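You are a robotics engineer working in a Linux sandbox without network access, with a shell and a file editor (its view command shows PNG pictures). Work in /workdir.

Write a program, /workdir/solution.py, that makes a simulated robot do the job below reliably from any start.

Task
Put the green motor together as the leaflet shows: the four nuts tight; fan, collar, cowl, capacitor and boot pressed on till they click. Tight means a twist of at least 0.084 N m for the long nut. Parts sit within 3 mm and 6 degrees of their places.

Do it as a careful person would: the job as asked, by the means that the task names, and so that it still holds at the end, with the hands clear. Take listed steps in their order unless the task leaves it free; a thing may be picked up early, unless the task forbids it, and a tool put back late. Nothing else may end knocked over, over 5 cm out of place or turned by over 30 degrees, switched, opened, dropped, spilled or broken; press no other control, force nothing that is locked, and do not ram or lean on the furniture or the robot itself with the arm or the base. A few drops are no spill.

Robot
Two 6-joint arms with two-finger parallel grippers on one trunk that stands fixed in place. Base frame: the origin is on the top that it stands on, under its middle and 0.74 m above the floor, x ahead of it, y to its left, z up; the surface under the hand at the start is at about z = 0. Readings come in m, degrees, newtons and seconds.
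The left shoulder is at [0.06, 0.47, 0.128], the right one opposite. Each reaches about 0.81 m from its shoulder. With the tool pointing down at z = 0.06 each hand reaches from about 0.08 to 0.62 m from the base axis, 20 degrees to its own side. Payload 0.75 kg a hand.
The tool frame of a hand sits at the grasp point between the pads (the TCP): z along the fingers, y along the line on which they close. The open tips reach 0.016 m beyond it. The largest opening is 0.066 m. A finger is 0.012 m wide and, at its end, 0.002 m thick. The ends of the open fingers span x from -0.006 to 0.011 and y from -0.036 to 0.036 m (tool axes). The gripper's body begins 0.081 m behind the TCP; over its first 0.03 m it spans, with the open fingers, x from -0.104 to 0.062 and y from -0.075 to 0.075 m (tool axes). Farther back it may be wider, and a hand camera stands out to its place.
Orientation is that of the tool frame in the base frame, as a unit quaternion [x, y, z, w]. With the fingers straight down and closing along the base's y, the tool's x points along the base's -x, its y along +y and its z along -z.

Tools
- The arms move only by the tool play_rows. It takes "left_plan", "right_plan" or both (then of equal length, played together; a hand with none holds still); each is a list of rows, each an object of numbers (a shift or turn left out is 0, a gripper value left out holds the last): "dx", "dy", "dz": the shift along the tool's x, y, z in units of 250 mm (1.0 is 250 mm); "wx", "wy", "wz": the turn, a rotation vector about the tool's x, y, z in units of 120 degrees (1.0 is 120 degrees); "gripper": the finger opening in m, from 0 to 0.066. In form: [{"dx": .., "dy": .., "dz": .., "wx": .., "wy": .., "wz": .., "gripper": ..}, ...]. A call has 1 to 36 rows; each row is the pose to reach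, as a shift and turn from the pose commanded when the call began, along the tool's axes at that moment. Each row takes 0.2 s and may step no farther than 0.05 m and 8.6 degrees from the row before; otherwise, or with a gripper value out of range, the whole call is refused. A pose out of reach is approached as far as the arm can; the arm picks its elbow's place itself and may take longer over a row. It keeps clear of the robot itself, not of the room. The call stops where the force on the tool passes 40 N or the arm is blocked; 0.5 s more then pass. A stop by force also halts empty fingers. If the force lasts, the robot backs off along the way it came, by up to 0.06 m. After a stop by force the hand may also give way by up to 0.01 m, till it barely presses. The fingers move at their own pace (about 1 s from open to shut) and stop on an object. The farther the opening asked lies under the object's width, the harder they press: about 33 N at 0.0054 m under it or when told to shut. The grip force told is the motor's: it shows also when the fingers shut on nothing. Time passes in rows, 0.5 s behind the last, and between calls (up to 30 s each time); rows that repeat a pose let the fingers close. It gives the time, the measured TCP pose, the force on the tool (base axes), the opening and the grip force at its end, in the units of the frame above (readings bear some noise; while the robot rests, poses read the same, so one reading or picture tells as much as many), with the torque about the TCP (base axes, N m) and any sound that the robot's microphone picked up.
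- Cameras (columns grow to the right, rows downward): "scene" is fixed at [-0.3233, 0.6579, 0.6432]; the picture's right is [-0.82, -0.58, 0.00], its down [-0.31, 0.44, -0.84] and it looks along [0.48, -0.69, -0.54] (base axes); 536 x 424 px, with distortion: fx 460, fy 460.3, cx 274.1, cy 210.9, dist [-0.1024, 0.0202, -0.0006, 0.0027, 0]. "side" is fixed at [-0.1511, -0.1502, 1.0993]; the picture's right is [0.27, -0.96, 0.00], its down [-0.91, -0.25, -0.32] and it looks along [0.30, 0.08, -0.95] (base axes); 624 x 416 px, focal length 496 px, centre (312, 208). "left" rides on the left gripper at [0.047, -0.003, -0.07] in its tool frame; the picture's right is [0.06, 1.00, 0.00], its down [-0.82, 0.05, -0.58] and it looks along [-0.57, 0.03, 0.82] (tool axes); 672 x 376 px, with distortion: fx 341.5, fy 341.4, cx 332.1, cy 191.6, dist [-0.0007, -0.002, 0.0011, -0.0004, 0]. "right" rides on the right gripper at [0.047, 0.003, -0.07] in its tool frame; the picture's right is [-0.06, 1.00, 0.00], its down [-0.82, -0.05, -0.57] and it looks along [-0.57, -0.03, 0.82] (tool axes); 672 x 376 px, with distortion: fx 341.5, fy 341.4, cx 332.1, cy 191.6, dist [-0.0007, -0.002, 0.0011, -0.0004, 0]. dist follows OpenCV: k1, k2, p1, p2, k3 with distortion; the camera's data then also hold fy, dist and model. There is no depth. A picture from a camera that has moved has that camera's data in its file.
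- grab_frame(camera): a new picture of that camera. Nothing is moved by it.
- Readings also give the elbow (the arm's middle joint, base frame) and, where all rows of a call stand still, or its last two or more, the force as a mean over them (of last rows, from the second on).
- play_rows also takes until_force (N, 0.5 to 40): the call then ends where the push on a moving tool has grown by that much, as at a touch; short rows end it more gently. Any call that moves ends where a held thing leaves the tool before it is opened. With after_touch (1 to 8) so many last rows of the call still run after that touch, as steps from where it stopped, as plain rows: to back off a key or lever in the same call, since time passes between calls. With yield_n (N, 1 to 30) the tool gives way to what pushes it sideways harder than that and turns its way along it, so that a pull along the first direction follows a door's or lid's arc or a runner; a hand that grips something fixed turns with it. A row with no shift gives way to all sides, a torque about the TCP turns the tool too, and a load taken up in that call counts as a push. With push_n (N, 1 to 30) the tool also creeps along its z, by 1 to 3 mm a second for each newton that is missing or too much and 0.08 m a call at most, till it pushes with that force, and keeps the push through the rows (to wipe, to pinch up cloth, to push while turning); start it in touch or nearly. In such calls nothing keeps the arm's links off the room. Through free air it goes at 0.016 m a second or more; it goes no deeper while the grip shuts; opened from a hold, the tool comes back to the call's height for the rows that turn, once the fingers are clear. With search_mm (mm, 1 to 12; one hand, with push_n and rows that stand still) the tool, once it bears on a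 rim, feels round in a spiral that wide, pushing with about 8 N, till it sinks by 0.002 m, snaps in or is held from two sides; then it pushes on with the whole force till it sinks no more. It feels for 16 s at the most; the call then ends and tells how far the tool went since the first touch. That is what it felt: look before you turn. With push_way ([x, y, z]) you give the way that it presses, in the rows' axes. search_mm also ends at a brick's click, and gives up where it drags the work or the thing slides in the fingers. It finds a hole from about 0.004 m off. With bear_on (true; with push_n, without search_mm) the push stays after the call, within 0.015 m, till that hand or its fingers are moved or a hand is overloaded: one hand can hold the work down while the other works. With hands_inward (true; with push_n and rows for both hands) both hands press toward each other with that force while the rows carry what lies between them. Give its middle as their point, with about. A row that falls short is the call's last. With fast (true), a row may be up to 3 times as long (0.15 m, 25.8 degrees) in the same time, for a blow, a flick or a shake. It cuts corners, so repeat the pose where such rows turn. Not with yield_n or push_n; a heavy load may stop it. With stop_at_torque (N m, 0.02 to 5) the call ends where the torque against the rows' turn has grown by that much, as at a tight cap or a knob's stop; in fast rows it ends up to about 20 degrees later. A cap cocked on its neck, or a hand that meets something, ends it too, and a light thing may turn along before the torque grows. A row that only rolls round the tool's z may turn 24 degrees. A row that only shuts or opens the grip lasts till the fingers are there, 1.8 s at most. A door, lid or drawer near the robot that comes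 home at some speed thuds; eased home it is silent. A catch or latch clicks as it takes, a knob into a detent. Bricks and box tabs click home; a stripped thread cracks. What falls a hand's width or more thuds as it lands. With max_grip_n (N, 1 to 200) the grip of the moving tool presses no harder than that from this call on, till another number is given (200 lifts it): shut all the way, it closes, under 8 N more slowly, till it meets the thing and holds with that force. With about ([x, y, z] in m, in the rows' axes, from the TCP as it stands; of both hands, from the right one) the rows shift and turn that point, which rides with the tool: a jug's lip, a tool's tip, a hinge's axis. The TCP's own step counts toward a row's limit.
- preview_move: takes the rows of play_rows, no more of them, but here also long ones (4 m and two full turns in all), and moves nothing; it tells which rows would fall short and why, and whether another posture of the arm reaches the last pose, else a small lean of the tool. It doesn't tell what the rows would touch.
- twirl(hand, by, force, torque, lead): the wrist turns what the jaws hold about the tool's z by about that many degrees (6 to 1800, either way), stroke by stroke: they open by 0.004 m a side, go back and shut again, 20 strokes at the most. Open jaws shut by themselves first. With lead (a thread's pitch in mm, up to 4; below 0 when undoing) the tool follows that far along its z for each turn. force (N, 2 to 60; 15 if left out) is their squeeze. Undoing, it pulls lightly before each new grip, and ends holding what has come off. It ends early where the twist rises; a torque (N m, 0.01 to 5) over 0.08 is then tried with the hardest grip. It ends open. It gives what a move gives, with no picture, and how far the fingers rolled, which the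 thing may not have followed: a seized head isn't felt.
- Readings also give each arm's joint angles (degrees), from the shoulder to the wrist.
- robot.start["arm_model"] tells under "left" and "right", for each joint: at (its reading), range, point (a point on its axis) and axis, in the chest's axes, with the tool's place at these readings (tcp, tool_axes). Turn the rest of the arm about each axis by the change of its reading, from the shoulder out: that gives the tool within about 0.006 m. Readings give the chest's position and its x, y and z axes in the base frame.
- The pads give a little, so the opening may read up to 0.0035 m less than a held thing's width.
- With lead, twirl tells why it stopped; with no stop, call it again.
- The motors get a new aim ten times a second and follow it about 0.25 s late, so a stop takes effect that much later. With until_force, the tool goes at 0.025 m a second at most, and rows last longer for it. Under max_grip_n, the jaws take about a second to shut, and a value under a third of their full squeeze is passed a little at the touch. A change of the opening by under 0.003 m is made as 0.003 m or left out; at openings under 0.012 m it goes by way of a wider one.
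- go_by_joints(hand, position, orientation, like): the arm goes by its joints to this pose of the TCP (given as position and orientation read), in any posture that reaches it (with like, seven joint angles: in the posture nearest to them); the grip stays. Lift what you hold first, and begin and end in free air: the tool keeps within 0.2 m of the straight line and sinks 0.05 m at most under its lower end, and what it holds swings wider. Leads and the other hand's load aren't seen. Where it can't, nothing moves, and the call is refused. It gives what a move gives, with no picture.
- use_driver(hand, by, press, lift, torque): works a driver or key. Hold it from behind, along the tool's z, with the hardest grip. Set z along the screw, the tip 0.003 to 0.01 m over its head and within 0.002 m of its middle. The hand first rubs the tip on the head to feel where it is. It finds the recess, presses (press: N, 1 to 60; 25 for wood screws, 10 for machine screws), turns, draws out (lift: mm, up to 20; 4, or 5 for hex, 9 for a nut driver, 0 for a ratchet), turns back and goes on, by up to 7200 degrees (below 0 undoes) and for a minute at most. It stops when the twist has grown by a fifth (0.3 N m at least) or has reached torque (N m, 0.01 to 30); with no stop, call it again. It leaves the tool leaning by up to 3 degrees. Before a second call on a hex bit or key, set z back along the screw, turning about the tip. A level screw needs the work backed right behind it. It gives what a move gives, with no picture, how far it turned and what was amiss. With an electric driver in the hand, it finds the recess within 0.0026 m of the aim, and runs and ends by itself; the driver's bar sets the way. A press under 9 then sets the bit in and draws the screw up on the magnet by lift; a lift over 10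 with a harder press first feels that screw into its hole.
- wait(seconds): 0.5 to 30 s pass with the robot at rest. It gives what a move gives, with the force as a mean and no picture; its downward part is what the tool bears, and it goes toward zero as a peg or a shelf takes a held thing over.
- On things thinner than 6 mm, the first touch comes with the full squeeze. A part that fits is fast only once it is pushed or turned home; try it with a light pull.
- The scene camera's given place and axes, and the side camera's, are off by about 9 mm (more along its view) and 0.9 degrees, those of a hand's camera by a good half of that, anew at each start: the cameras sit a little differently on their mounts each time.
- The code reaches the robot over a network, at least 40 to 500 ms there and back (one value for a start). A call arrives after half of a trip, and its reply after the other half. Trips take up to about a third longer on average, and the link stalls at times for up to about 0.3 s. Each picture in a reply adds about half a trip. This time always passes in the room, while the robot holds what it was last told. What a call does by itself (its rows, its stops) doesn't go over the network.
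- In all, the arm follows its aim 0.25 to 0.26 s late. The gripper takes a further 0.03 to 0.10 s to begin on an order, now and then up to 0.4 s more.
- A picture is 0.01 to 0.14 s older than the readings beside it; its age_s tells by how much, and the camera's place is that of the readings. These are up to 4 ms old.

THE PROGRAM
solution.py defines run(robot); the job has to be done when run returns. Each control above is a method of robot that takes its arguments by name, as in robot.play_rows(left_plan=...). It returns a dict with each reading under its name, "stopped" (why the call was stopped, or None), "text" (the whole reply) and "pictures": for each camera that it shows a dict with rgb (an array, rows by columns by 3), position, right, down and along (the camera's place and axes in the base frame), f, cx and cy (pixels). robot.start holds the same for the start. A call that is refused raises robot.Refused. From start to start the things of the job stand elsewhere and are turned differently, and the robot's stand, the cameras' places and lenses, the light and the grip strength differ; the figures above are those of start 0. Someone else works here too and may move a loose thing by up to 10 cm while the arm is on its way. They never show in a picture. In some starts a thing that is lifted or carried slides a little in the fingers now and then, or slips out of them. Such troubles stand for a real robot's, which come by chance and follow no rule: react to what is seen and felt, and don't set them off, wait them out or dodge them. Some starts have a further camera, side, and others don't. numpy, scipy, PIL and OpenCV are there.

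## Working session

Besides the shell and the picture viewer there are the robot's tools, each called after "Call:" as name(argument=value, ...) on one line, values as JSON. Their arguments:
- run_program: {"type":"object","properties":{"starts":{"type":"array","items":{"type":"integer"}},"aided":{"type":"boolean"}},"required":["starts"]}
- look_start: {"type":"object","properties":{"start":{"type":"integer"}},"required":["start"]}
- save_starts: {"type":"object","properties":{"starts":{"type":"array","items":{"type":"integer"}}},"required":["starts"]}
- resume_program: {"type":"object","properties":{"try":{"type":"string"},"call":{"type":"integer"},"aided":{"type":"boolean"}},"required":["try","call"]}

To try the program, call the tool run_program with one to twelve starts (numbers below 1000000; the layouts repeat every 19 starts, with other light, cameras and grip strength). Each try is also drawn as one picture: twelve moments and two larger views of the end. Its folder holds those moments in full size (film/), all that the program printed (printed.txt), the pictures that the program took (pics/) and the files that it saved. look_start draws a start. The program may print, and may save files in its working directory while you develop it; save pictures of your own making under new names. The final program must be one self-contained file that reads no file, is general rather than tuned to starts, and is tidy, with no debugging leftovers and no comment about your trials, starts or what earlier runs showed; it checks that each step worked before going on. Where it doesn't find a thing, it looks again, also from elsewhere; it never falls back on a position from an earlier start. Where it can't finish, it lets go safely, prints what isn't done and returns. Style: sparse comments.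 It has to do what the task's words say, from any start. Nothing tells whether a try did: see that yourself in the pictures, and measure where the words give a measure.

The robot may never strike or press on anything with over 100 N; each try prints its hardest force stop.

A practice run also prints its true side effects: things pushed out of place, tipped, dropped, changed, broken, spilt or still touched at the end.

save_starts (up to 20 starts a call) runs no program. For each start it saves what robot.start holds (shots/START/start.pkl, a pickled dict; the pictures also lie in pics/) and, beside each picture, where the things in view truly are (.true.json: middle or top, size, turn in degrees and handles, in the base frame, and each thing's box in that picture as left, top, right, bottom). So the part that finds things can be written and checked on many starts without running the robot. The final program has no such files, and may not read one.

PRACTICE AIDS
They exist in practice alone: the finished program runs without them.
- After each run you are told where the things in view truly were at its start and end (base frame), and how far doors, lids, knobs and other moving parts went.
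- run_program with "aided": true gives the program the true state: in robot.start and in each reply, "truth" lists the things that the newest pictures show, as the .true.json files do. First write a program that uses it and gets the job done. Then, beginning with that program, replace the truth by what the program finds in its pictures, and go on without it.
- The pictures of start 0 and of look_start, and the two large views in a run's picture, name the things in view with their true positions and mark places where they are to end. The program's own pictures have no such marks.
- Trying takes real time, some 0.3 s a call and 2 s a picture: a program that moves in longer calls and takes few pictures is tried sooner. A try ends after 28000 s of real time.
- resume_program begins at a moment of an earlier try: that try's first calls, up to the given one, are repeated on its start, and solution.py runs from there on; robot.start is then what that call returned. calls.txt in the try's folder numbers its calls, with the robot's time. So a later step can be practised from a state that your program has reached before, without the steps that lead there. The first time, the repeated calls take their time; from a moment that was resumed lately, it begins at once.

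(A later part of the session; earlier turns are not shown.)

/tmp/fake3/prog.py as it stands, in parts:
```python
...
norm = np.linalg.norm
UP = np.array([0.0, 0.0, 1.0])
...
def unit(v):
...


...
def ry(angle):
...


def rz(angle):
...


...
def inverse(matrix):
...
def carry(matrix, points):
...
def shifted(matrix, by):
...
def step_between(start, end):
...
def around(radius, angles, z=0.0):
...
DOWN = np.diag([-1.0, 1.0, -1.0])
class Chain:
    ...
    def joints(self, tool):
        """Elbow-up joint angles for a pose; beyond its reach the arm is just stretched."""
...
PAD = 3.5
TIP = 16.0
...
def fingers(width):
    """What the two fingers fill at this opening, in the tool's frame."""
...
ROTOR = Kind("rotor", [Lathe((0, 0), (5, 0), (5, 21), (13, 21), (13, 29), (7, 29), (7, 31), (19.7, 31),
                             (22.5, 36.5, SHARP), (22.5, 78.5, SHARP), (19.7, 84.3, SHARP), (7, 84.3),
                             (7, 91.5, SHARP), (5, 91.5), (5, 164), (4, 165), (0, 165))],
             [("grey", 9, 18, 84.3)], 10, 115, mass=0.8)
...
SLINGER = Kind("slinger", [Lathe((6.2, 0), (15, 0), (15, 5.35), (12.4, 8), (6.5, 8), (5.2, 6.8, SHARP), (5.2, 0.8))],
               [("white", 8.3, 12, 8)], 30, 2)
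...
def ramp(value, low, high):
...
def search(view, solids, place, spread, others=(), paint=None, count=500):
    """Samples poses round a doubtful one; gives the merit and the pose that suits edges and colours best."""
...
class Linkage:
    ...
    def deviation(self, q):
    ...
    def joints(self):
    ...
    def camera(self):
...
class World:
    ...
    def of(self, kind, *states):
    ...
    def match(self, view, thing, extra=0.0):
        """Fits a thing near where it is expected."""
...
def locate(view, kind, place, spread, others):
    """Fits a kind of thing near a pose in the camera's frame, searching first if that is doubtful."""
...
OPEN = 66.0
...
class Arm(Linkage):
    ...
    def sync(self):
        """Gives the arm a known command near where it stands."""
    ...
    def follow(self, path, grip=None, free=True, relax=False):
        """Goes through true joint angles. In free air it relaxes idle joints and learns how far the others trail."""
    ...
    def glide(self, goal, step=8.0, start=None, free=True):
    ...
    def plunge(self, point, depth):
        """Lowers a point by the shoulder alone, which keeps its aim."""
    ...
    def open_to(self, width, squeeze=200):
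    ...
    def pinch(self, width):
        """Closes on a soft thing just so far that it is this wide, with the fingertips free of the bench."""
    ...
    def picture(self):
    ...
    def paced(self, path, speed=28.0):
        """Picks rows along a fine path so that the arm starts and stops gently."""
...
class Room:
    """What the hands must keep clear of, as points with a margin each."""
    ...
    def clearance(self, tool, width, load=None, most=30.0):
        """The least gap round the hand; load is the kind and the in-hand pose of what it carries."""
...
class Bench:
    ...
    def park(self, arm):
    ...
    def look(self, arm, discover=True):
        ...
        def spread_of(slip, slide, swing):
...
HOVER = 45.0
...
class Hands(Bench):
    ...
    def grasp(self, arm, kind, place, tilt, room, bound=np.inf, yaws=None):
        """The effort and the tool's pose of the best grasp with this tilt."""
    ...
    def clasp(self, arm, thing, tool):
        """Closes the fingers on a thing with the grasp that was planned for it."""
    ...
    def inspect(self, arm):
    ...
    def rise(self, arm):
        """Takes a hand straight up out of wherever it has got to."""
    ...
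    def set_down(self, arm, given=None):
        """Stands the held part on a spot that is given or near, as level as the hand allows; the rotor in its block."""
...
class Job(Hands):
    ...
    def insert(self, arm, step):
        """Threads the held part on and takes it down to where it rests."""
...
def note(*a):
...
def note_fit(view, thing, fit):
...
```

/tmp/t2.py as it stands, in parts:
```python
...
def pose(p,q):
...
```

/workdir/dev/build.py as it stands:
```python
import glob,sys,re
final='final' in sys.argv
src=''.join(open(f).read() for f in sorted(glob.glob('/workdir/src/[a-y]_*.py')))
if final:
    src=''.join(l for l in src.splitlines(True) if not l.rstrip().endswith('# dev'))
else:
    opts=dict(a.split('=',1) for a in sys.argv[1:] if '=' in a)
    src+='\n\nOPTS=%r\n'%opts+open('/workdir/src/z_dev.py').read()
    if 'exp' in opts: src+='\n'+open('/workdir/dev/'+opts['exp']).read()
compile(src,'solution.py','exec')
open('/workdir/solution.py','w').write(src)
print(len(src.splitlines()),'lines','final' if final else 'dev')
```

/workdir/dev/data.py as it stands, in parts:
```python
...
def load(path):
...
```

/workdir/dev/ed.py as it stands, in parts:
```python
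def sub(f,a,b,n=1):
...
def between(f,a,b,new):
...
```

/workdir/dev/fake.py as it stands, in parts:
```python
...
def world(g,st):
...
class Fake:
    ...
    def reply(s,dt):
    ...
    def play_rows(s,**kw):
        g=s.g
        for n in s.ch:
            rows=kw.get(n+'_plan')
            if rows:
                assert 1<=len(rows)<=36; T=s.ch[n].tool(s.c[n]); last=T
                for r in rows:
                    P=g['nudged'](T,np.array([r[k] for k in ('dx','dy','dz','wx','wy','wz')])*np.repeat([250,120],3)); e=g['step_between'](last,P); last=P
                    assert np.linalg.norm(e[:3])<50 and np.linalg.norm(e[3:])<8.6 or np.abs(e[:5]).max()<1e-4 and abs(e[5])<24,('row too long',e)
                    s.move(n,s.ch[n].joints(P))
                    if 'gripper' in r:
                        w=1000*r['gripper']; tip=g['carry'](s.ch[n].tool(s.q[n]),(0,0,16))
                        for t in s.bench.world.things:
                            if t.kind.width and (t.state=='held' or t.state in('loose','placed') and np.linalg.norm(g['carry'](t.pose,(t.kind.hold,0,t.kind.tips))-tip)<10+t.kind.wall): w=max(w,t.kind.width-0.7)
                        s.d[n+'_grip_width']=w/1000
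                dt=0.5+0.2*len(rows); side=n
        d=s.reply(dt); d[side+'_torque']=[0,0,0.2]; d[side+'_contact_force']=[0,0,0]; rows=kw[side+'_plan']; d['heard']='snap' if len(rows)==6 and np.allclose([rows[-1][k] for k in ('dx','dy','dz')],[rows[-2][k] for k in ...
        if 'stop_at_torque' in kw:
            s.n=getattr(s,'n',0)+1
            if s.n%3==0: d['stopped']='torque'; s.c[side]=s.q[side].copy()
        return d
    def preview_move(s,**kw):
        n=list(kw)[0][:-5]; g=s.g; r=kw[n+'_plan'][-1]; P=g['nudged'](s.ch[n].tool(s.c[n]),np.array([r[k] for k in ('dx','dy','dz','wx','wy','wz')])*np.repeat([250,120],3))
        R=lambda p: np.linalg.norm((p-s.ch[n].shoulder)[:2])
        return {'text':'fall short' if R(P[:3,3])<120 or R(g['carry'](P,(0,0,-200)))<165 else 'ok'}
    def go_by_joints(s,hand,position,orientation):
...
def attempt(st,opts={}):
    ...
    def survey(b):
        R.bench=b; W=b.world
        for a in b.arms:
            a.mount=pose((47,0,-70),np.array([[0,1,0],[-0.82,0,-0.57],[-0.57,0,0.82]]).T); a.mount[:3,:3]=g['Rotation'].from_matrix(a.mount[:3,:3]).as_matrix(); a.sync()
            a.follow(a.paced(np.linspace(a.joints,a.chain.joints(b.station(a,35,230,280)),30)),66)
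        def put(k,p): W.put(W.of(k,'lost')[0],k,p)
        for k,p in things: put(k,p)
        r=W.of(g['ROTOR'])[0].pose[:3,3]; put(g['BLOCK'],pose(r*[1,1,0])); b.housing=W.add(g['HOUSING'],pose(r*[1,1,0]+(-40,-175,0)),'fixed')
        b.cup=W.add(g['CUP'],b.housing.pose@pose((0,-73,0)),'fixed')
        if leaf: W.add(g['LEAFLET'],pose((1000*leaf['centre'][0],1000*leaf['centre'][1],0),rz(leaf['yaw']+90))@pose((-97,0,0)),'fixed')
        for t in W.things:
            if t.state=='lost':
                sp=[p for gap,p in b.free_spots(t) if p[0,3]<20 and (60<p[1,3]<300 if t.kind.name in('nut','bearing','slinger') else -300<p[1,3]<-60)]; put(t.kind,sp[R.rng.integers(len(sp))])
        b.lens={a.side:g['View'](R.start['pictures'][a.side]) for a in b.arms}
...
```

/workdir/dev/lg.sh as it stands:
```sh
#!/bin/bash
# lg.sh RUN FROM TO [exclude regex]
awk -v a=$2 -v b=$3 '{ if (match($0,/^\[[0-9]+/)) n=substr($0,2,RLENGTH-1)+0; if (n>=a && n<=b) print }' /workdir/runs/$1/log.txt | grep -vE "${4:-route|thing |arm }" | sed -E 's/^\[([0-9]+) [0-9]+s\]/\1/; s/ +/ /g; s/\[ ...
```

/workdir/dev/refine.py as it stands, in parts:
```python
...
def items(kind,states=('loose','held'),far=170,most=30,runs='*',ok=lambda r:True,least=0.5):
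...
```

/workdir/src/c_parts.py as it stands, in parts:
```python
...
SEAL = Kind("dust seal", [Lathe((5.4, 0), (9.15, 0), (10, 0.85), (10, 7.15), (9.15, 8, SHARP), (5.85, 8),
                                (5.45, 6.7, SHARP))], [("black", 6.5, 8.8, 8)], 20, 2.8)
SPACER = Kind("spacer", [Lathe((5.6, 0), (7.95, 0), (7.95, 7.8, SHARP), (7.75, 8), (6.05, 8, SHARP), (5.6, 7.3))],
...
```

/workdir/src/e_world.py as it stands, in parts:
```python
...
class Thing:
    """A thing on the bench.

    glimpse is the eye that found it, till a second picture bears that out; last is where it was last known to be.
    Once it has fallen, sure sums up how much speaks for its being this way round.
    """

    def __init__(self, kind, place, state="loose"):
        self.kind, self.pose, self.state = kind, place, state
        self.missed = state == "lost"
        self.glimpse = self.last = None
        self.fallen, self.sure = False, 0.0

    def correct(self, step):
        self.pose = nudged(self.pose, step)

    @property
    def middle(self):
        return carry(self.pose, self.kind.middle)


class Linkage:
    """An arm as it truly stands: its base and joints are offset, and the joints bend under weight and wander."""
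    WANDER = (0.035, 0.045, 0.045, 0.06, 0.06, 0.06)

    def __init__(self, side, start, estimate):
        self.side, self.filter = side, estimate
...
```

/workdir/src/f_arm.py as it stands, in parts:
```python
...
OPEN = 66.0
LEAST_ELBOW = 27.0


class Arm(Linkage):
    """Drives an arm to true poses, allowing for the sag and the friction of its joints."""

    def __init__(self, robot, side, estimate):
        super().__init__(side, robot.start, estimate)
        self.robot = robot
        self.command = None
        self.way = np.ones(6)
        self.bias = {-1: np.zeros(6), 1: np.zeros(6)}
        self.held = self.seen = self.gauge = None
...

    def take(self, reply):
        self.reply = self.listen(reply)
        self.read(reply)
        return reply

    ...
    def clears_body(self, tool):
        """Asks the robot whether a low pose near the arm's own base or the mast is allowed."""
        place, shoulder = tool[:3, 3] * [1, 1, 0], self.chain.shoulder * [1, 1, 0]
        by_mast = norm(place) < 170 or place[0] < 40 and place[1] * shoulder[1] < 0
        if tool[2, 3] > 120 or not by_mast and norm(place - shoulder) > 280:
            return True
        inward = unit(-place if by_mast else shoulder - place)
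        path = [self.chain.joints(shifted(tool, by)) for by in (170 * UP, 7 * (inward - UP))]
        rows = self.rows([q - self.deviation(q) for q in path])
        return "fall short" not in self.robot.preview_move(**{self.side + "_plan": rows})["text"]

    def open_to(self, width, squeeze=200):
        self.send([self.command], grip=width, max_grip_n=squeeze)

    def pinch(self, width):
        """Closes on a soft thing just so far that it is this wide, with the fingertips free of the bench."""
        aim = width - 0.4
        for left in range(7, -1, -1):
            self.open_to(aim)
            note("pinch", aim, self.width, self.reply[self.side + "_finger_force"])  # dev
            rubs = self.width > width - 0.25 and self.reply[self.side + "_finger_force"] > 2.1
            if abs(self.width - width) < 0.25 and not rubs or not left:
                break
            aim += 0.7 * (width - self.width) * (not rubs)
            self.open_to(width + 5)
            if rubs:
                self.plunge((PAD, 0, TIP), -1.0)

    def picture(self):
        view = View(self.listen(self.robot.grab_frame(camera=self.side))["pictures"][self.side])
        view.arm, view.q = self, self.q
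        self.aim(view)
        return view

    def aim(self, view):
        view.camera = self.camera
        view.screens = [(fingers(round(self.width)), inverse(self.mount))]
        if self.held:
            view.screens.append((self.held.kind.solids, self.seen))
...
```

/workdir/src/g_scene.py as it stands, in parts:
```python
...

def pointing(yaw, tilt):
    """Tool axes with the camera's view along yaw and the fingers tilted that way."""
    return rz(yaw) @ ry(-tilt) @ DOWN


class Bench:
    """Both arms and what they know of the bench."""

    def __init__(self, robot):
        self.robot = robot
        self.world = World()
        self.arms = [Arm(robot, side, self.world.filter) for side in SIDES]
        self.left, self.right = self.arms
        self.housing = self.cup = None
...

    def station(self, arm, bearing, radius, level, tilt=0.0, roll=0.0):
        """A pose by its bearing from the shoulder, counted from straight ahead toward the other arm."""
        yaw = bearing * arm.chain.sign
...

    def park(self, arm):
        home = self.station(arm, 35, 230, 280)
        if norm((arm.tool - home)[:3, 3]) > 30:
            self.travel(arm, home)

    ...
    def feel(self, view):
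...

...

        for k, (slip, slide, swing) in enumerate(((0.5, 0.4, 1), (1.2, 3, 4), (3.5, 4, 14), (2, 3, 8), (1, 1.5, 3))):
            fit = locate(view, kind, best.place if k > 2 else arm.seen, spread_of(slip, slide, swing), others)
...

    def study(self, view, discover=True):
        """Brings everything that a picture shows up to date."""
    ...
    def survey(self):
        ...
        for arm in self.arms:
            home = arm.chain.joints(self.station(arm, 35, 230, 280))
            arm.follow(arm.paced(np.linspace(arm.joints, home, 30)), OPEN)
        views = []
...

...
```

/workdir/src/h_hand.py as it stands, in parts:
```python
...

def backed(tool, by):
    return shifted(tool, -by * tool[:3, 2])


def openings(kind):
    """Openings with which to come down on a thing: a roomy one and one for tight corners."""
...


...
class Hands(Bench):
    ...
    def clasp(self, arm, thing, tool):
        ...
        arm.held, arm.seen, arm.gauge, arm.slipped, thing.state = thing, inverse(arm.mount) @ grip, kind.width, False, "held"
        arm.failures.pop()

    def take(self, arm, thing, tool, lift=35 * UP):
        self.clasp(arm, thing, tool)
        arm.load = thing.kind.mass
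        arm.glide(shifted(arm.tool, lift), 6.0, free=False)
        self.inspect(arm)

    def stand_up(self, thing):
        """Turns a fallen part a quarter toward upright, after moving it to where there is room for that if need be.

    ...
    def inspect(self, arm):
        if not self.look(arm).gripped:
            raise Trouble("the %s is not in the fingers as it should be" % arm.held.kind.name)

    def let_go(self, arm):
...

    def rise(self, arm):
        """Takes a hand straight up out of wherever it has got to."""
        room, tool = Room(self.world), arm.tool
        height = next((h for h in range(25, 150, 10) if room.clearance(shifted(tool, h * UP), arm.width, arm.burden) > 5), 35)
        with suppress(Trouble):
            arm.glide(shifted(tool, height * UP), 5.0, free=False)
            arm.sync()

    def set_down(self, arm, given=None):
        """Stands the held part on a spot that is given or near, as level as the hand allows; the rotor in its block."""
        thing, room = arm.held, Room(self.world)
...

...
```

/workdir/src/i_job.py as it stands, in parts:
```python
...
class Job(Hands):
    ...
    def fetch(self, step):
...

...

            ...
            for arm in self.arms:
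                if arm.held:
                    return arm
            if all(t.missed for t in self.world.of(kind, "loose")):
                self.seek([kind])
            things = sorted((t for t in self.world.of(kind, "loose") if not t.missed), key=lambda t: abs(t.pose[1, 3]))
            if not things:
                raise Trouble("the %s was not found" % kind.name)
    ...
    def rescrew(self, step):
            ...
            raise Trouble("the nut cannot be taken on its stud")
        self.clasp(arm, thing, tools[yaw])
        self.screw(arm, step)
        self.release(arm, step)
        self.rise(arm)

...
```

```bash
cd /workdir; cat > /tmp/t3.py <<'E'
import glob,re,numpy as np,collections
rows=[]
for f in sorted(glob.glob('/workdir/runs/02[0-4]_start*/log.txt')):
    G=collections.OrderedDict()
    for l in open(f):
        m=re.match(r'\[(\d+) \d+s\] feel (.+?) ([\d.]+) ([\d.]+) ([\d.]+) \[(.*)\]',l)
        if m: G.setdefault(int(m[1]),[]).append((m[2],float(m[4]),float(m[5]),np.array(m[6].split(),float)))
    for c,g in G.items():
        best=None
        for k,x in enumerate(g):
            if best is None or x[1]>best[1]+(0.08 if k<3 else 0.04): best=x
        rows.append((f.split('/')[-2],c,g[0][1],)+best)
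print(len(rows))
by=collections.defaultdict(list)
for r in rows: by[r[3]].append(r)
for k,v in by.items():
    s=np.array([r[4] for r in v]); p=np.array([r[5] for r in v]); print(k,len(v),'score pct',np.percentile(s,[1,5,25,50]).round(2),'paint',np.percentile(p,[1,5,25,50]).round(2))
for r in rows:
    if np.linalg.norm(r[6][:3])>5 or r[4]<0.5 or r[5]<0.2 and r[3]!='rotor': print(r[0],r[1],r[3],'first',r[2],'best',r[4],r[5],r[6].round(0))
E
python /tmp/t3.py | cut -c1-150 | grep -v "024_start50 [45]" | head -120
```

```text
2406
rotor 207 score pct [0.68 0.71 0.75 0.79] paint [0.99 1.   1.   1.  ]
nut 601 score pct [0.66 0.74 0.81 0.85] paint [0.   0.07 0.2  0.33]
slinger 165 score pct [0.66 0.77 0.86 0.91] paint [0.8 0.9 1.  1. ]
capacitor 170 score pct [0.74 0.8  0.89 0.92] paint [0.77 0.96 1.   1.  ]
dust seal 155 score pct [0.35 0.53 0.66 0.72] paint [0.   0.   0.98 1.  ]
bearing 139 score pct [0.7  0.76 0.8  0.83] paint [0.87 0.9  0.99 1.  ]
boot 141 score pct [0.66 0.79 0.88 0.89] paint [0.5  0.91 0.99 1.  ]
spacer 145 score pct [0.66 0.76 0.82 0.86] paint [0.3  0.75 0.96 1.  ]
collar 141 score pct [0.68 0.7  0.76 0.79] paint [0.67 0.73 0.87 0.93]
fan 135 score pct [0.66 0.7  0.74 0.78] paint [0.36 0.41 0.78 0.91]
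end shield 204 score pct [0.69 0.7  0.76 0.78] paint [0.96 0.99 1.   1.  ]
cowl 203 score pct [0.55 0.58 0.66 0.7 ] paint [0.   0.32 0.41 0.51]
021_start13 83 nut first 0.79 best 0.79 0.08 [-0.  0.  0. -0.  0. -0.]
021_start13 173 nut first 0.83 best 0.83 0.12 [-0. -1.  1. -0. -0. -0.]
021_start13 210 nut first 0.81 best 0.81 0.09 [ 0. -0.  0. -1.  0. -0.]
021_start13 366 nut first 0.88 best 0.88 0.11 [-0. -1.  1. -0. -0. -0.]
021_start15 732 nut first 0.77 best 0.77 0.13 [ 1. -0.  1. -0. -1.  1.]
021_start16 77 nut first 0.67 best 0.67 0.03 [-0. -0.  1. -0. -0. -0.]
021_start16 93 nut first 0.63 best 0.63 0.0 [-0. -0.  1. -0. -0. -0.]
021_start16 96 nut first 0.66 best 0.66 0.0 [ 0.  0.  0. -0. -0.  0.]
021_start16 198 nut first 0.57 best 0.62 0.01 [ 0.  1.  2. -0. -0. -0.]
021_start16 469 nut first 0.78 best 0.78 0.0 [-0.  0.  0. -0. -0. -0.]
021_start16 606 cowl first 0.43 best 0.74 0.42 [ 3.  8.  1.  7. -3.  0.]
021_start18 293 dust seal first 0.5 best 0.61 1.0 [ -0.  -1. -10.  -5.   1.   1.]
021_start20 71 nut first 0.64 best 0.64 0.01 [ 0.  0.  1. -0. -0. -0.]
021_start20 88 nut first 0.76 best 0.76 0.0 [ 0.  1.  0.  0.  0. -0.]
021_start20 91 nut first 0.78 best 0.78 0.07 [-0.  0.  1. -0.  0. -1.]
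021_start20 168 nut first 0.74 best 0.74 0.03 [ 0. -0.  1. -0. -0. -0.]
021_start20 184 nut first 0.76 best 0.76 0.03 [0. 0. 1. 0. 0. 0.]
021_start20 187 nut first 0.76 best 0.76 0.05 [-0.  0.  0.  0.  0. -1.]
021_start20 417 nut first 0.72 best 0.72 0.05 [ 1. -0.  1. -0. -0. -1.]
021_start22 67 nut first 0.74 best 0.74 0.19 [-0. -0.  1. -0. -0. -1.]
022_start26 1396 collar first 0.65 best 0.78 0.94 [ 0.  3. -6.  5. -1. -5.]
022_start27 287 nut first 0.85 best 0.85 0.18 [ 0.  0.  0.  0. -1.  0.]
022_start27 290 nut first 0.84 best 0.84 0.17 [-0. -0.  0. -0.  0. -0.]
022_start27 300 nut first 0.83 best 0.83 0.17 [ 0.  0.  0. -0.  0. -0.]
022_start27 304 nut first 0.88 best 0.88 0.13 [-0. -0. -0. -0.  1. -0.]
022_start27 480 nut first 0.83 best 0.83 0.17 [-0. -0.  0. -0. -0. -0.]
022_start27 482 nut first 0.83 best 0.83 0.17 [ 0.  0. -0.  0. -0.  0.]
022_start27 484 nut first 0.85 best 0.85 0.18 [ 0. -0.  0. -1. -1. -0.]
022_start28 185 nut first 0.86 best 0.86 0.19 [-0.  0.  0. -0.  0. -1.]
022_start28 258 nut first 0.85 best 0.85 0.15 [ 0. -0.  1. -0. -0. -0.]
022_start28 261 nut first 0.84 best 0.84 0.16 [0. 0. 0. 0. 0. 0.]
022_start28 263 nut first 0.83 best 0.83 0.16 [-0.  0. -0.  0.  0. -0.]
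022_start28 268 nut first 0.87 best 0.87 0.15 [-0.  0. -0.  0.  0.  0.]
022_start28 514 spacer first 0.94 best 0.94 0.11 [-1.  0.  0.  0.  0. -0.]
022_start30 251 nut first 0.92 best 0.92 0.15 [ 0.  0.  0. -0. -0. -0.]
022_start30 254 nut first 0.87 best 0.87 0.16 [ 0.  0.  0. -0.  0. -0.]
022_start30 257 nut first 0.89 best 0.89 0.16 [ 0.  0.  0. -0.  0. -0.]
022_start30 262 nut first 0.87 best 0.87 0.14 [-0. -0.  0. -0.  1. -0.]
022_start30 402 nut first 0.79 best 0.79 0.14 [-0.  0.  0.  0. -0. -0.]
022_start30 405 nut first 0.84 best 0.84 0.17 [-0.  0.  0. -0.  0. -0.]
022_start30 410 nut first 0.83 best 0.83 0.16 [-0. -0.  0. -0.  0.  0.]
022_start30 420 nut first 0.78 best 0.78 0.16 [-0. -0.  0. -1.  0.  0.]
022_start31 39 rotor first 0.79 best 0.79 1.0 [-5. -2.  1. -1.  2. -0.]
022_start31 179 nut first 0.81 best 0.81 0.16 [-0.  0.  0.  0.  0. -0.]
022_start31 189 nut first 0.82 best 0.82 0.18 [ 0. -0. -0. -0. -0. -0.]
022_start31 251 nut first 0.84 best 0.84 0.15 [ 1.  0. -0.  0. -1. -0.]
022_start31 254 nut first 0.82 best 0.82 0.16 [-0. -0. -0. -0.  0. -0.]
022_start31 260 nut first 0.84 best 0.84 0.17 [-0. -0. -0.  0.  0. -0.]
022_start31 263 nut first 0.85 best 0.85 0.12 [ 0.  0. -0. -0.  1. -0.]
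022_start31 402 nut first 0.76 best 0.76 0.11 [ 0.  0.  0. -0. -0. -0.]
022_start31 405 nut first 0.78 best 0.78 0.13 [-0.  0.  0.  0. -0.  0.]
022_start31 410 nut first 0.79 best 0.79 0.12 [ 0. -0. -0. -0. -0. -0.]
022_start31 412 nut first 0.77 best 0.77 0.13 [ 0. -0. -0. -1.  0.  0.]
022_start32 180 nut first 0.59 best 0.59 0.0 [ 0. -0.  1. -0. -0. -0.]
022_start32 254 nut first 0.66 best 0.66 0.0 [-0. -0.  1. -1.  0. -0.]
022_start32 256 nut first 0.84 best 0.84 0.15 [-0.  0.  0.  0. -0.  0.]
022_start32 259 nut first 0.83 best 0.83 0.14 [ 0.  0.  0. -0. -0. -0.]
022_start32 268 nut first 0.83 best 0.83 0.16 [-0.  0.  0. -0.  0. -0.]
022_start32 270 nut first 0.85 best 0.85 0.17 [-0.  0. -0. -1.  0.  0.]
022_start32 323 nut first 0.73 best 0.73 0.0 [-0. -0.  1. -0.  0. -0.]
022_start32 416 nut first 0.71 best 0.71 0.0 [ 0.  0.  1.  0.  0. -0.]
022_start32 696 cowl first 0.25 best 0.7 0.48 [ 0. -0. -7.  0. -1. -0.]
022_start33 285 nut first 0.86 best 0.86 0.17 [ 0. -0.  0. -0. -0. -0.]
022_start33 288 nut first 0.88 best 0.88 0.18 [ 0.  0.  0.  0.  0. -0.]
022_start33 295 nut first 0.88 best 0.88 0.17 [-0.  0.  0.  0.  0. -0.]
022_start33 297 nut first 0.87 best 0.87 0.11 [-0.  0. -0.  1.  1.  0.]
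022_start33 509 nut first 0.75 best 0.75 0.12 [ 0.  0.  0.  0. -0.  0.]
022_start33 512 nut first 0.82 best 0.82 0.14 [ 0.  0.  0. -0.  0. -0.]
022_start33 516 nut first 0.8 best 0.8 0.14 [ 0. -0.  0. -0. -0. -0.]
022_start33 518 nut first 0.82 best 0.82 0.1 [-0. -0. -0. -0.  1. -0.]
022_start34 237 nut first 0.65 best 0.7 0.0 [ 1.  1.  1. -0.  0. -1.]
022_start34 463 nut first 0.78 best 0.78 0.03 [-0.  1. -0. -0. -0. -0.]
022_start34 824 nut first 0.76 best 0.76 0.01 [ 0. -0.  0. -0.  0. -0.]
022_start34 1157 nut first 0.77 best 0.77 0.0 [-1. -0.  0. -0.  0. -1.]
022_start34 1159 nut first 0.73 best 0.73 0.02 [-0.  0.  0. -0.  0.  1.]
022_start35 301 nut first 0.86 best 0.86 0.14 [-0.  0.  0.  1.  0.  0.]
022_start35 304 nut first 0.81 best 0.81 0.14 [-0. -0.  0. -1.  0. -0.]
022_start35 311 nut first 0.84 best 0.84 0.14 [-0.  0.  0. -0.  0. -0.]
022_start35 313 nut first 0.85 best 0.85 0.13 [-0. -0.  0. -0.  0. -0.]
022_start35 579 nut first 0.79 best 0.79 0.18 [-0. -0.  0. -0. -0. -1.]
022_start37 204 nut first 0.8 best 0.8 0.16 [ 0. -0.  0. -0. -0. -0.]
022_start37 209 nut first 0.81 best 0.81 0.18 [-0. -0. -0.  0.  0. -0.]
023_start38 60 cowl first 0.66 best 0.66 0.0 [ 1.  0.  0.  0. -1.  0.]
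023_start38 78 cowl first 0.49 best 0.82 0.0 [-3. -1.  3. -1.  6.  1.]
023_start38 128 cowl first 0.91 best 0.91 0.0 [-0. -0. -0.  1. -0. -1.]
023_start39 320 boot first 0.44 best 0.44 1.0 [ 0. -0.  0. -0.  3.  0.]
023_start39 539 boot first 0.6 best 0.65 0.0 [ 1.  0.  0.  1. -4. -1.]
023_start40 50 cowl first 0.75 best 0.75 0.0 [-0.  0. -0. -0. -0. -0.]
023_start43 46 cowl first 0.69 best 0.69 0.0 [ 1. -0. -0. -0. -1. -0.]
024_start45 199 nut first 0.72 best 0.72 0.09 [ 0. -1.  2. -0.  0. -1.]
024_start45 330 nut first 0.89 best 0.89 0.16 [ 0. -0.  1.  0. -0. -0.]
024_start45 415 nut first 0.81 best 0.81 0.12 [ 1. -0.  2. -0. -1.  0.]
024_start45 417 nut first 0.85 best 0.85 0.11 [-0.  0.  1.  0.  0. -0.]
024_start45 420 nut first 0.8 best 0.8 0.1 [-0.  0.  0. -0.  0. -0.]
024_start45 427 nut first 0.81 best 0.81 0.09 [-0. -0.  0. -0. -0. -0.]
024_start45 429 nut first 0.75 best 0.75 0.05 [ 0. -0. -0. -1. -0.  0.]
024_start45 784 nut first 0.83 best 0.83 0.04 [-1. -1.  1. -1.  1. -0.]
024_start45 786 nut first 0.84 best 0.84 0.01 [-0.  0.  0.  0.  0. -0.]
024_start46 268 nut first 0.87 best 0.87 0.17 [ 0.  0.  0.  0. -0. -0.]
024_start46 271 nut first 0.83 best 0.83 0.17 [ 0. -0.  0. -0. -0.  0.]
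024_start46 275 nut first 0.86 best 0.86 0.16 [-0. -0. -0. -0.  0.  0.]
024_start46 339 nut first 0.85 best 0.85 0.14 [ 0.  0.  0. -0. -0.  0.]
024_start46 342 nut first 0.86 best 0.86 0.14 [ 0.  0.  0.  0.  0. -0.]
024_start46 346 nut first 0.83 best 0.83 0.14 [-0.  0. -0.  0.  0. -0.]
024_start46 348 nut first 0.87 best 0.87 0.12 [-0. -0. -0. -0.  1.  0.]
024_start46 404 nut first 0.86 best 0.86 0.12 [-0.  0. -0.  0. -0. -0.]
024_start46 407 nut first 0.77 best 0.77 0.12 [ 0. -0. -0. -0. -0. -0.]
```

```bash
cd /workdir; export OMP_NUM_THREADS=1 OPENBLAS_NUM_THREADS=1; python - <<'E'
import pickle,re,collections
P=pickle.load(open('/tmp/prev.pkl','rb'))
c=collections.Counter(re.sub(r'[-\d.]+','#',t)[:230] for *_,t in P)
for k,v in c.most_common(14): print(v,k)
print(collections.Counter((r,k) for r,i,s,k,*_ in P if k=='play'))
E
cat dev/ed.py
```

```text
1640 every row is in reach
1307 right hand would fall short: row #, # (row #: the arm would meet the other arm; short by # m and # degrees; no clear posture reaches the last pose from here; it does with the tool turned by [#, #, #] degrees about the base axes)
936 right hand would fall short: row #, # (row #: the arm would meet the other arm; short by # m and # degrees; no clear posture reaches the last pose from here)
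554 left hand would fall short: row #, # (row #: joint # at its end (# is at the shoulder); short by # m and # degrees; another posture of the arm reaches the last pose)
395 left hand would fall short: row # (row #: the arm would meet the robot's body; short by # m and # degrees; no clear posture reaches the last pose from here; it does with the tool turned by [#, #, #] degrees about the base axes)
388 right hand would fall short: row # (row #: the arm would meet the robot's body; short by # m and # degrees; no clear posture reaches the last pose from here; it does with the tool turned by [#, #, #] degrees about the base axes)
372 left hand would fall short: row #, # (row #: the arm would meet the other arm; short by # m and # degrees; no clear posture reaches the last pose from here; it does with the tool turned by [#, #, #] degrees about the base axes)
354 left hand would fall short: row #, # (row #: the arm would meet the robot's body; short by # m and # degrees; another posture of the arm reaches the last pose)
326 right hand would fall short: row #, # (row #: the arm would meet the other arm; short by # m and # degrees; another posture of the arm reaches the last pose)
189 right hand would fall short: row #, # (row #: joint # at its end (# is at the shoulder); short by # m and # degrees; another posture of the arm reaches the last pose)
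164 right hand would fall short: row #, # (row #: joint # at its end (# is at the shoulder); short by # m and # degrees; no clear posture reaches the last pose from here; it does with the tool turned by [#, #, #] degrees about the bas
147 right hand would fall short: row # (row #: the arm would meet the other arm; short by # m and # degrees; no clear posture reaches the last pose from here; it does with the tool turned by [#, #, #] degrees about the base axes)
141 left hand would fall short: row # (row #: the arm would meet the robot's body; short by # m and # degrees; no clear posture reaches the last pose from here)
112 left hand would fall short: row #, # (row #: joint # at its end (# is at the shoulder); short by # m and # degrees; no clear posture reaches the last pose from here; it does with the tool turned by [#, #, #] degrees about the base
Counter({('024_start44', 'play'): 9})
def sub(f,a,b,n=1):
    f='/workdir/src/'+f.replace('.py','')+'.py' if '/' not in f else f
    s=open(f).read(); assert a in s,(f,a); assert n==0 or s.count(a)==1,('many',f,a); open(f,'w').write(s.replace(a,b))
def between(f,a,b,new):
    f='/workdir/src/'+f.replace('.py','')+'.py' if '/' not in f else f
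    s=open(f).read(); i=s.index(a); j=len(s) if b is None else s.index(b,i+1); open(f,'w').write(s[:i]+new+s[j:])
```

```bash
cd /workdir; export OMP_NUM_THREADS=1 OPENBLAS_NUM_THREADS=1; python - <<'E'
import pickle,re,collections
P=pickle.load(open('/tmp/prev.pkl','rb'))
c=collections.Counter((re.search(r'short: (row [\d, ]+)',t)[1],'last pose' in t) for r,i,s,k,C,Q,t in P if k=='preview' and 'short' in t)
print(c)
print([t for r,i,s,k,C,Q,t in P if k=='preview' and 'short: row 1 (' in t][:2])
print([t for r,i,s,k,C,Q,t in P if k=='preview' and 'short' in t and 'last pose' not in t and 'row 2' in t][:2])
E
```

```text
Counter({('row 1, 2 ', True): 4607, ('row 2 ', True): 1206, ('row 1 ', True): 48})
['right hand would fall short: row 1 (row 1: the arm is stretched; short by 0.074 m and 132.0 degrees; another posture of the arm reaches the last pose)', 'right hand would fall short: row 1 (row 1: the arm is stretched; short by 0.078 m and 141.0 degrees; another posture of the arm reaches the last pose)']
[]
```

```bash
cd /workdir; export OMP_NUM_THREADS=1 OPENBLAS_NUM_THREADS=1; python - <<'E'
import sys; sys.path.insert(0,'dev')
from ed import *
between('f_arm','        inward = unit(-place if by_mast','    def open_to','''        inward = unit(-place if by_mast else shoulder - place)
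        over, low = (self.chain.joints(p) for p in (shifted(backed(tool, 80), 80 * UP), shifted(tool, 6 * (inward - UP))))
        path = [*np.linspace(self.joints, self.home, 4)[1:], *np.linspace(self.home, over, 6)[1:], low]
        text = self.robot.preview_move(**{self.side + "_plan": self.rows([q - self.deviation(q) for q in path])})["text"]
        return "%d (row" % len(path) not in text or "other arm" in text

''')
sub('f_arm','''    def take(self, reply):''','''    @property
    def home(self):
        return self.chain.joints(self.station(35, 230, 280))

    def station(self, bearing, radius, level, tilt=0.0, roll=0.0):
        """A pose by its bearing from the shoulder, counted from straight ahead toward the other arm."""
        yaw = bearing * self.chain.sign
        return pose(self.chain.shoulder * [1, 1, 0] + around(radius, yaw, level), pointing(yaw + roll, tilt))

    def take(self, reply):''')
between('g_scene','    def station(self, arm','    def park','')
between('g_scene','def pointing(','class Bench','')
between('h_hand','def backed(','def openings','')
sub('f_arm','''LEAST_ELBOW = 27.0

''','''LEAST_ELBOW = 27.0


def pointing(yaw, tilt):
    """Tool axes with the camera's view along yaw and the fingers tilted that way."""
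    return rz(yaw) @ ry(-tilt) @ DOWN


def backed(tool, by):
    return shifted(tool, -by * tool[:3, 2])

''')
sub('g_scene','home = self.station(arm, 35, 230, 280)','home = arm.chain.tool(arm.home)')
sub('g_scene','''            home = arm.chain.joints(self.station(arm, 35, 230, 280))
            arm.follow(arm.paced(np.linspace(arm.joints, home, 30)), OPEN)''','''            arm.follow(arm.paced(np.linspace(arm.joints, arm.home, 30)), OPEN)''')
sub('g_scene','self.station(arm, ','arm.station(',0)
sub('/workdir/dev/fake.py','a.chain.joints(b.station(a,35,230,280))','a.home')
sub('/workdir/dev/fake.py',"{'text':'fall short' if","{'text':'fall short 9 (row' if")
# retreat
between('h_hand','    def rise(self, arm):','    def set_down','''    def rise(self, arm):
        """Takes a hand straight up out of wherever it has got to, or else back along its fingers."""
        room, tool = Room(self.world), arm.tool
        height = next((h for h in range(25, 150, 10) if room.clearance(shifted(tool, h * UP), arm.width, arm.burden) > 5), 35)
        for goal in (shifted(tool, height * UP), backed(tool, HOVER + 20)):
            with suppress(Trouble):
                arm.glide(goal, 5.0, free=False)
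                return arm.sync()

''')
sub('i_job','''            if arm.held:
                self.set_down(arm)

''','''            if arm.held:
                self.set_down(arm)
            with suppress(Trouble):
                self.park(arm)

''')
# in-hand fit
between('g_scene','        for k, (slip, slide, swing) in enumerate','    def study','''        def fitted(start, *spread):
            """A fit with its merit; a part does not climb in the fingers, and a long slide needs a clear picture."""
            fit = locate(view, kind, start, spread_of(*spread), others)
            move = view.camera[:3, :3] @ (carry(fit.place, kind.middle) - carry(arm.seen, kind.middle))
            fit.merit = fit.score * (move[2] < 6) - 0.12 * ramp(norm(move), 2, 6)
            note("feel", kind.name, spread[0], fit.score, fit.paint, step_between(arm.grip, arm.mount @ fit.place))  # dev
            return fit

        for k, spread in enumerate(((0.5, 0.4, 1), (1.2, 3, 4), (3.5, 4, 14), (2, 3, 8), (1, 1.5, 3))):
            fit = fitted(best.place if k > 2 else arm.seen, *spread)
            if best is None or fit.merit > 0 and fit.score > best.score + (0.08 if k < 3 else 0.04):
                best = fit
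            if best.score > 0.72:
                break
        for swing in (25, -25, 50, -50, 75, -75) * (best.score < 0.5 or kind is ROTOR.lying):
            fit = fitted(arm.seen @ pivot @ pose(axes=ry(swing)) @ inverse(pivot), 2, 3, 10)
            if fit.merit > 0.44 and fit.score > best.score:
                best = fit
        note_fit(view, arm.held, best)  # dev
        if best.merit > 0.44:
            arm.seen = best.place
        arm.aim(view)
        return best.merit > 0.44

''')
sub('h_hand','''        if not self.look(arm).gripped:
''','''        if not self.look(arm).gripped:
            arm.open_to(0, arm.held.kind.squeeze)
''')
sub('c_parts','[("black", 6.5, 8.8, 8)], 20, 2.8)','[("black", 6.5, 8.8, 8)], 20, 2.4, squeeze=4)')
sub('h_hand','''        arm.failures.pop()

    def take''','''
    def take''')
sub('h_hand','''        self.inspect(arm)

    def stand_up''','''        self.inspect(arm)
        arm.failures.pop()

    def stand_up''')
sub('i_job','''        self.clasp(arm, thing, tools[yaw])
''','''        self.clasp(arm, thing, tools[yaw])
        arm.failures.pop()
''')
between('f_arm','    def pinch(self','    def picture','''    def pinch(self, width):
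        """Feels for a soft thing, then closes just so far that it is this wide, with the fingertips free of the bench."""
        force = lambda: self.reply[self.side + "_finger_force"]
        for _ in range(3):
            self.open_to(width - 2)
            felt = force() > 2.1
            note("probe", self.width, force())  # dev
            self.open_to(width + 5)
            if felt:
                break
            self.plunge((PAD, 0, TIP), 1.2)
        aim = width - 0.2
        for left in range(7, -1, -1):
            self.open_to(aim)
            note("pinch", aim, self.width, force())  # dev
            rubs = self.width > width - 0.25 and force() > 2.1
            if abs(self.width - width) < 0.25 and not rubs or not left:
                break
            aim += 0.7 * (width - self.width) * (not rubs)
            self.open_to(width + 5)
            if rubs:
                self.plunge((PAD, 0, TIP), -1.0)

''')
E
grep -n "station(" dev/x*.py dev/p*.py | head; grep -n "squeeze" src/*.py; (timeout 500 python dev/fake.py 6 2>&1 | tail -3)
```

```text
dev/x1.py:31:            tools=[b.station(arm,75,r,22,tilt,roll) for roll in range(-165,166,15)]
dev/x1.py:32:            d=R.preview_move(left_plan=arm.rows([arm.chain.joints(b.station(arm,75,r,150,tilt,-165))]+[arm.chain.joints(t) for t in tools])); note('preview',r,tilt,d['text'])
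dev/x2.py:9:                tools=[b.station(arm,75,r,level,tilt,roll) for r in rs]
dev/x2.py:11:                    d=R.r.preview_move(left_plan=arm.rows([arm.chain.joints(b.station(arm,75,260,250,tilt,roll))]+[arm.chain.joints(t) for t in tools]))
src/c_parts.py:57:    def __init__(self, name, solids, paint, width=0.0, tips=0.0, period=0, mass=0.0, gap=6.0, pad=PAD, squeeze=200):
src/c_parts.py:59:        self.period, self.mass, self.pad, self.squeeze = period, mass, pad, squeeze
src/c_parts.py:76:                         period, base.mass, squeeze=base.squeeze)
src/c_parts.py:154:                                (5.45, 6.7, SHARP))], [("black", 6.5, 8.8, 8)], 20, 2.4, squeeze=4)
src/c_parts.py:169:            [("blue", 0, 15, 15)], 36, 5, squeeze=8)
src/f_arm.py:207:    def open_to(self, width, squeeze=200):
src/f_arm.py:208:        self.send([self.command], grip=width, max_grip_n=squeeze)
src/h_hand.py:153:            arm.open_to(0, kind.squeeze)
src/h_hand.py:193:            arm.open_to(0, arm.held.kind.squeeze)
The motor is put together.
6 calls 452 sim 620 cpu 36 roto:L10/0.9 slin:L30/9.3 bear:L20/6.3 end:L10/3.5 nut:L0/3.7 nut:L0/4.8 nut:L0/3.9 RELAY nut:R0/3.9 dust:R0/3.0 TROUBLE THE DUST SEAL CANNOT BE BROUGHT TO ITS PL dust:R0/3.0 TROUBLE THE DUST SEAL CANNOT BE BROUGHT TO ITS PL dust:R0/3.0 spac:R0/3.1 fan:R0/1.9 coll:R0/3.0 cowl:R0/0.8 capa:R20/2.2 boot:R0/3.7
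```

```bash
cd /workdir; export OMP_NUM_THREADS=1 OPENBLAS_NUM_THREADS=1; python - <<'E'
import sys; sys.path.insert(0,'dev')
from ed import *
sub('/workdir/dev/fake.py',"s.d[n+'_grip_width']=w/1000","s.d[n+'_grip_width']=w/1000; s.d[n+'_finger_force']=2*(w-1000*r['gripper'])")
E
timeout 500 python dev/fake.py 6 2>&1 | tail -3;  python dev/build.py state=024_start44/state_slinger_57.pkl stop=endshield
```

```text
The motor is put together.
6 calls 384 sim 554 cpu 34 roto:L10/0.9 slin:L30/9.3 bear:L20/6.3 end:L10/3.5 nut:L0/3.7 nut:L0/4.8 nut:L0/3.9 RELAY nut:R0/3.9 dust:R0/3.0 spac:R0/3.1 fan:R0/1.9 coll:R0/3.0 cowl:R0/0.8 capa:R20/2.2 boot:R0/3.7
2578 lines dev
```

Call:
resume_program(try="024_start44", call=57, aided=true)

```text
start 44: the program ran to its end; ended at 308 s after 117 calls; force stops 0; side effects: none; picture: runs/025_start44/film.png
truly, at the start (base frame, m): cleaned rotor middle [0.23, 0.155, 0.091], turned -90.0 degrees; white grease slinger middle [0.086, 0.028, 0.004], turned -81.0 degrees; sealed motor bearing middle [0.178, 0.095, 0.004], turned -102.0 degrees; green end shield middle [0.202, 0.315, 0.012], turned -96.0 degrees; black dust seal middle [0.026, -0.167, 0.004], turned -130.0 degrees; brass spacer middle [0.135, -0.207, 0.004], turned -56.0 degrees; long nut middle [0.04, 0.087, 0.007], turned -77.0 degrees; long nut middle [0.056, 0.172, 0.007], turned -97.0 degrees; long nut middle [0.019, 0.173, 0.007], turned -126.0 degrees; long nut middle [0.102, 0.206, 0.007], turned -74.0 degrees; yellow cooling fan middle [0.264, -0.229, 0.011], turned -108.0 degrees; red fan collar middle [0.187, -0.215, 0.005], turned -79.0 degrees; black fan cowl middle [0.241, -0.36, 0.034], turned -53.0 degrees; white motor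 capacitor middle [0.124, -0.131, 0.028], turned -116.0 degrees; blue capacitor boot middle [0.139, -0.3, 0.008], turned -115.0 degrees; motor leaflet middle [0.436, -0.05, 0.133], turned -88.0 degrees
truly, at the end (base frame, m): cleaned rotor middle [0.19, -0.02, 0.097], turned -111.0 degrees; white grease slinger middle [0.19, -0.019, 0.11], turned -50.0 degrees; sealed motor bearing middle [0.19, -0.02, 0.118], turned -62.0 degrees; green end shield middle [0.202, 0.315, 0.012], turned -96.0 degrees; black dust seal middle [0.026, -0.167, 0.004], turned -130.0 degrees; brass spacer middle [0.135, -0.207, 0.004], turned -56.0 degrees; long nut middle [0.04, 0.087, 0.007], turned -77.0 degrees; long nut middle [0.056, 0.172, 0.007], turned -97.0 degrees; long nut middle [0.019, 0.173, 0.007], turned -126.0 degrees; long nut middle [0.102, 0.206, 0.007], turned -74.0 degrees; yellow cooling fan middle [0.264, -0.229, 0.011], turned -108.0 degrees; red fan collar middle [0.187, -0.215, 0.005], turned -79.0 degrees; black fan cowl middle [0.241, -0.36, 0.034], turned -53.0 degrees; white motor capacitor middle [0.124, -0.131, 0.028], turned -116.0 degrees; blue capacitor boot middle [0.139, -0.3, 0.008], turned -115.0 degrees; motor leaflet middle [0.436, -0.05, 0.133], turned -88.0 degrees
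```

```bash
cd /workdir; bash dev/lg.sh 025_start44 57 120 "feel|swing|reply|settle|view|route|truth" 200 | head -40; grep -c preview runs/025_start44/calls.txt
```

```text
57 ===== slinger cpu 1 real 0
58 plan slinger left 11.87 [78.13 29.43 0.13] tilt 40.01 [78.96 14.66 125.61 79.12 19.36 -102.52]
63 stopped left None ["row 4 (row 4: the arm would meet the robot's body; short by 0.007 m and 0.0 degrees)"]
64 TROUBLE the left hand was stopped on its way 
65 stopped left None ["row 1 (row 1: the arm would meet the robot's body; short by 0.005 m and 0.0 degrees)"]
70 ===== slinger cpu 4 real 36
72 plan slinger left 15.93 [78.14 29.3 0.14] tilt 39.96 [78.77 14.77 125.4 78.34 19.48 -102.17]
77 stopped left None ["row 4 (row 4: the arm would meet the robot's body; short by 0.006 m and 0.0 degrees)"]
78 TROUBLE the left hand was stopped on its way 
79 stopped left None ["row 1 (row 1: the arm would meet the robot's body; short by 0.004 m and 0.0 degrees)"]
84 ===== slinger cpu 7 real 70
86 plan slinger left 19.94 [78.14 29.28 0.15] tilt 39.94 [78.61 14.85 125.24 77.81 19.84 -102.06]
103 closed slinger 28.1 32.7 [7.77 0.07 19.28]
105 deliver 2.5 30 [75.47 4.01 96.9 1.68 39. -4.12]
5
```

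```bash
cd /workdir; export OMP_NUM_THREADS=1 OPENBLAS_NUM_THREADS=1; cat > dev/x8.py <<'E'
def experiment(b):
    arm=b.left; t=b.world.of(SLINGER)[0]
    arm.clears_body=lambda tool: True
    cost,tool=b.grasp(arm,SLINGER,t.pose,40,Room(b.world,[t]))
    def pv(name,tools):
        qs=[arm.chain.joints(p) for p in tools]
        path=[*np.linspace(arm.joints,arm.home,4)[1:],*np.linspace(arm.home,qs[0],6)[1:],*qs[1:]]
        note(name,len(path),arm.robot.preview_move(left_plan=arm.rows([q-arm.deviation(q) for q in path]))['text'][:150])
    over=shifted(backed(tool,80),80*UP); inward=unit(-tool[:3,3]*[1,1,0])
    pv('A',[over,shifted(tool,6*(inward-UP))])
    pv('A0',[over,tool])
    pv('B',[over]+[backed(tool,d) for d in range(45,-1,-5)])
    pv('B2',[over,backed(tool,45),tool])
    for m in (3,6,10,15):
        pv('C%d'%m,[over]+[shifted(backed(tool,d),m*inward) for d in range(45,-1,-5)])
        pv('D%d'%m,[over,shifted(backed(tool,45),m*inward),shifted(tool,m*inward)])
        pv('E%d'%m,[over]+[shifted(backed(tool,d),m*UP) for d in range(45,-1,-5)])
    for a in range(0,360,45):
        pv('F%d'%a,[over,backed(tool,45),tool]+[shifted(tool,around(d,a)) for d in (4,8,12,16,20,30)])
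    pv('up',[over,backed(tool,45),tool]+[shifted(tool,d*UP) for d in range(5,100,5)])
    pv('down',[over,backed(tool,45),tool]+[shifted(tool,-d*UP) for d in range(3,20,3)])
E
python dev/build.py state=024_start44/state_slinger_57.pkl exp=x8.py
```

```text
2600 lines dev
```

Call:
resume_program(try="024_start44", call=57)

```text
start 44: the program ran to its end; ended at 147 s after 26 calls; force stops 0; side effects: none; picture: runs/026_start44/film.png
truly, at the start (base frame, m): cleaned rotor middle [0.23, 0.155, 0.091], turned -90.0 degrees; white grease slinger middle [0.086, 0.028, 0.004], turned -81.0 degrees; sealed motor bearing middle [0.178, 0.095, 0.004], turned -102.0 degrees; green end shield middle [0.202, 0.315, 0.012], turned -96.0 degrees; black dust seal middle [0.026, -0.167, 0.004], turned -130.0 degrees; brass spacer middle [0.135, -0.207, 0.004], turned -56.0 degrees; long nut middle [0.04, 0.087, 0.007], turned -77.0 degrees; long nut middle [0.056, 0.172, 0.007], turned -97.0 degrees; long nut middle [0.019, 0.173, 0.007], turned -126.0 degrees; long nut middle [0.102, 0.206, 0.007], turned -74.0 degrees; yellow cooling fan middle [0.264, -0.229, 0.011], turned -108.0 degrees; red fan collar middle [0.187, -0.215, 0.005], turned -79.0 degrees; black fan cowl middle [0.241, -0.36, 0.034], turned -53.0 degrees; white motor capacitor middle [0.124, -0.131, 0.028], turned -116.0 degrees; blue capacitor boot middle [0.139, -0.3, 0.008], turned -115.0 degrees; motor leaflet middle [0.436, -0.05, 0.133], turned -88.0 degrees
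truly, at the end (base frame, m): cleaned rotor middle [0.19, -0.02, 0.097], turned -111.0 degrees; white grease slinger middle [0.086, 0.028, 0.004], turned -81.0 degrees; sealed motor bearing middle [0.178, 0.095, 0.004], turned -102.0 degrees; green end shield middle [0.202, 0.315, 0.012], turned -96.0 degrees; black dust seal middle [0.026, -0.167, 0.004], turned -130.0 degrees; brass spacer middle [0.135, -0.207, 0.004], turned -56.0 degrees; long nut middle [0.04, 0.087, 0.007], turned -77.0 degrees; long nut middle [0.056, 0.172, 0.007], turned -97.0 degrees; long nut middle [0.019, 0.173, 0.007], turned -126.0 degrees; long nut middle [0.102, 0.206, 0.007], turned -74.0 degrees; yellow cooling fan middle [0.264, -0.229, 0.011], turned -108.0 degrees; red fan collar middle [0.187, -0.215, 0.005], turned -79.0 degrees; black fan cowl middle [0.241, -0.36, 0.034], turned -53.0 degrees; white motor capacitor middle [0.124, -0.131, 0.028], turned -116.0 degrees; blue capacitor boot middle [0.139, -0.3, 0.008], turned -115.0 degrees; motor leaflet middle [0.436, -0.05, 0.133], turned -88.0 degrees
```

```bash
cd /workdir; cut -c1-190 runs/026_start44/log.txt | sed 's/left hand would fall short//'
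```

```text
[58 0s] A 9 every row is in reach
[59 0s] A0 9 every row is in reach
[60 0s] B 18 every row is in reach
[61 0s] B2 10 every row is in reach
[62 0s] C3 18 every row is in reach
[63 0s] D3 10 every row is in reach
[64 0s] E3 18 every row is in reach
[65 0s] C6 18 every row is in reach
[66 0s] D6 10 every row is in reach
[67 0s] E6 18 every row is in reach
[68 0s] C10 18 every row is in reach
[69 0s] D10 10 every row is in reach
[70 0s] E10 18 every row is in reach
[71 0s] C15 18 : row 17, 18 (row 17: the arm would meet the robot's body; short by 0.007 m and 0.0 degrees; no clear posture reaches the la
[72 0s] D15 10 : row 10 (row 10: the arm would meet the robot's body; short by 0.012 m and 0.0 degrees; no clear posture reaches the last p
[73 0s] E15 18 every row is in reach
[74 0s] F0 16 every row is in reach
[75 0s] F45 16 every row is in reach
[76 0s] F90 16 every row is in reach
[77 0s] F135 16 every row is in reach
[78 0s] F180 16 : row 14, 15, 16 (row 14: the arm would meet the robot's body; short by 0.003 m and 0.0 degrees; no clear posture reaches th
[79 0s] F225 16 : row 13, 14, 15, 16 (row 13: the arm would meet the robot's body; short by 0.003 m and 0.0 degrees; no clear posture reache
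[80 0s] F270 16 : row 14, 15, 16 (row 14: the arm would meet the robot's body; short by 0.003 m and 0.0 degrees; no clear posture reaches th
[81 0s] F315 16 every row is in reach
[82 0s] up 29 every row is in reach
[83 0s] down 16 every row is in reach
[83 0s] END cpu 1 real 14
```

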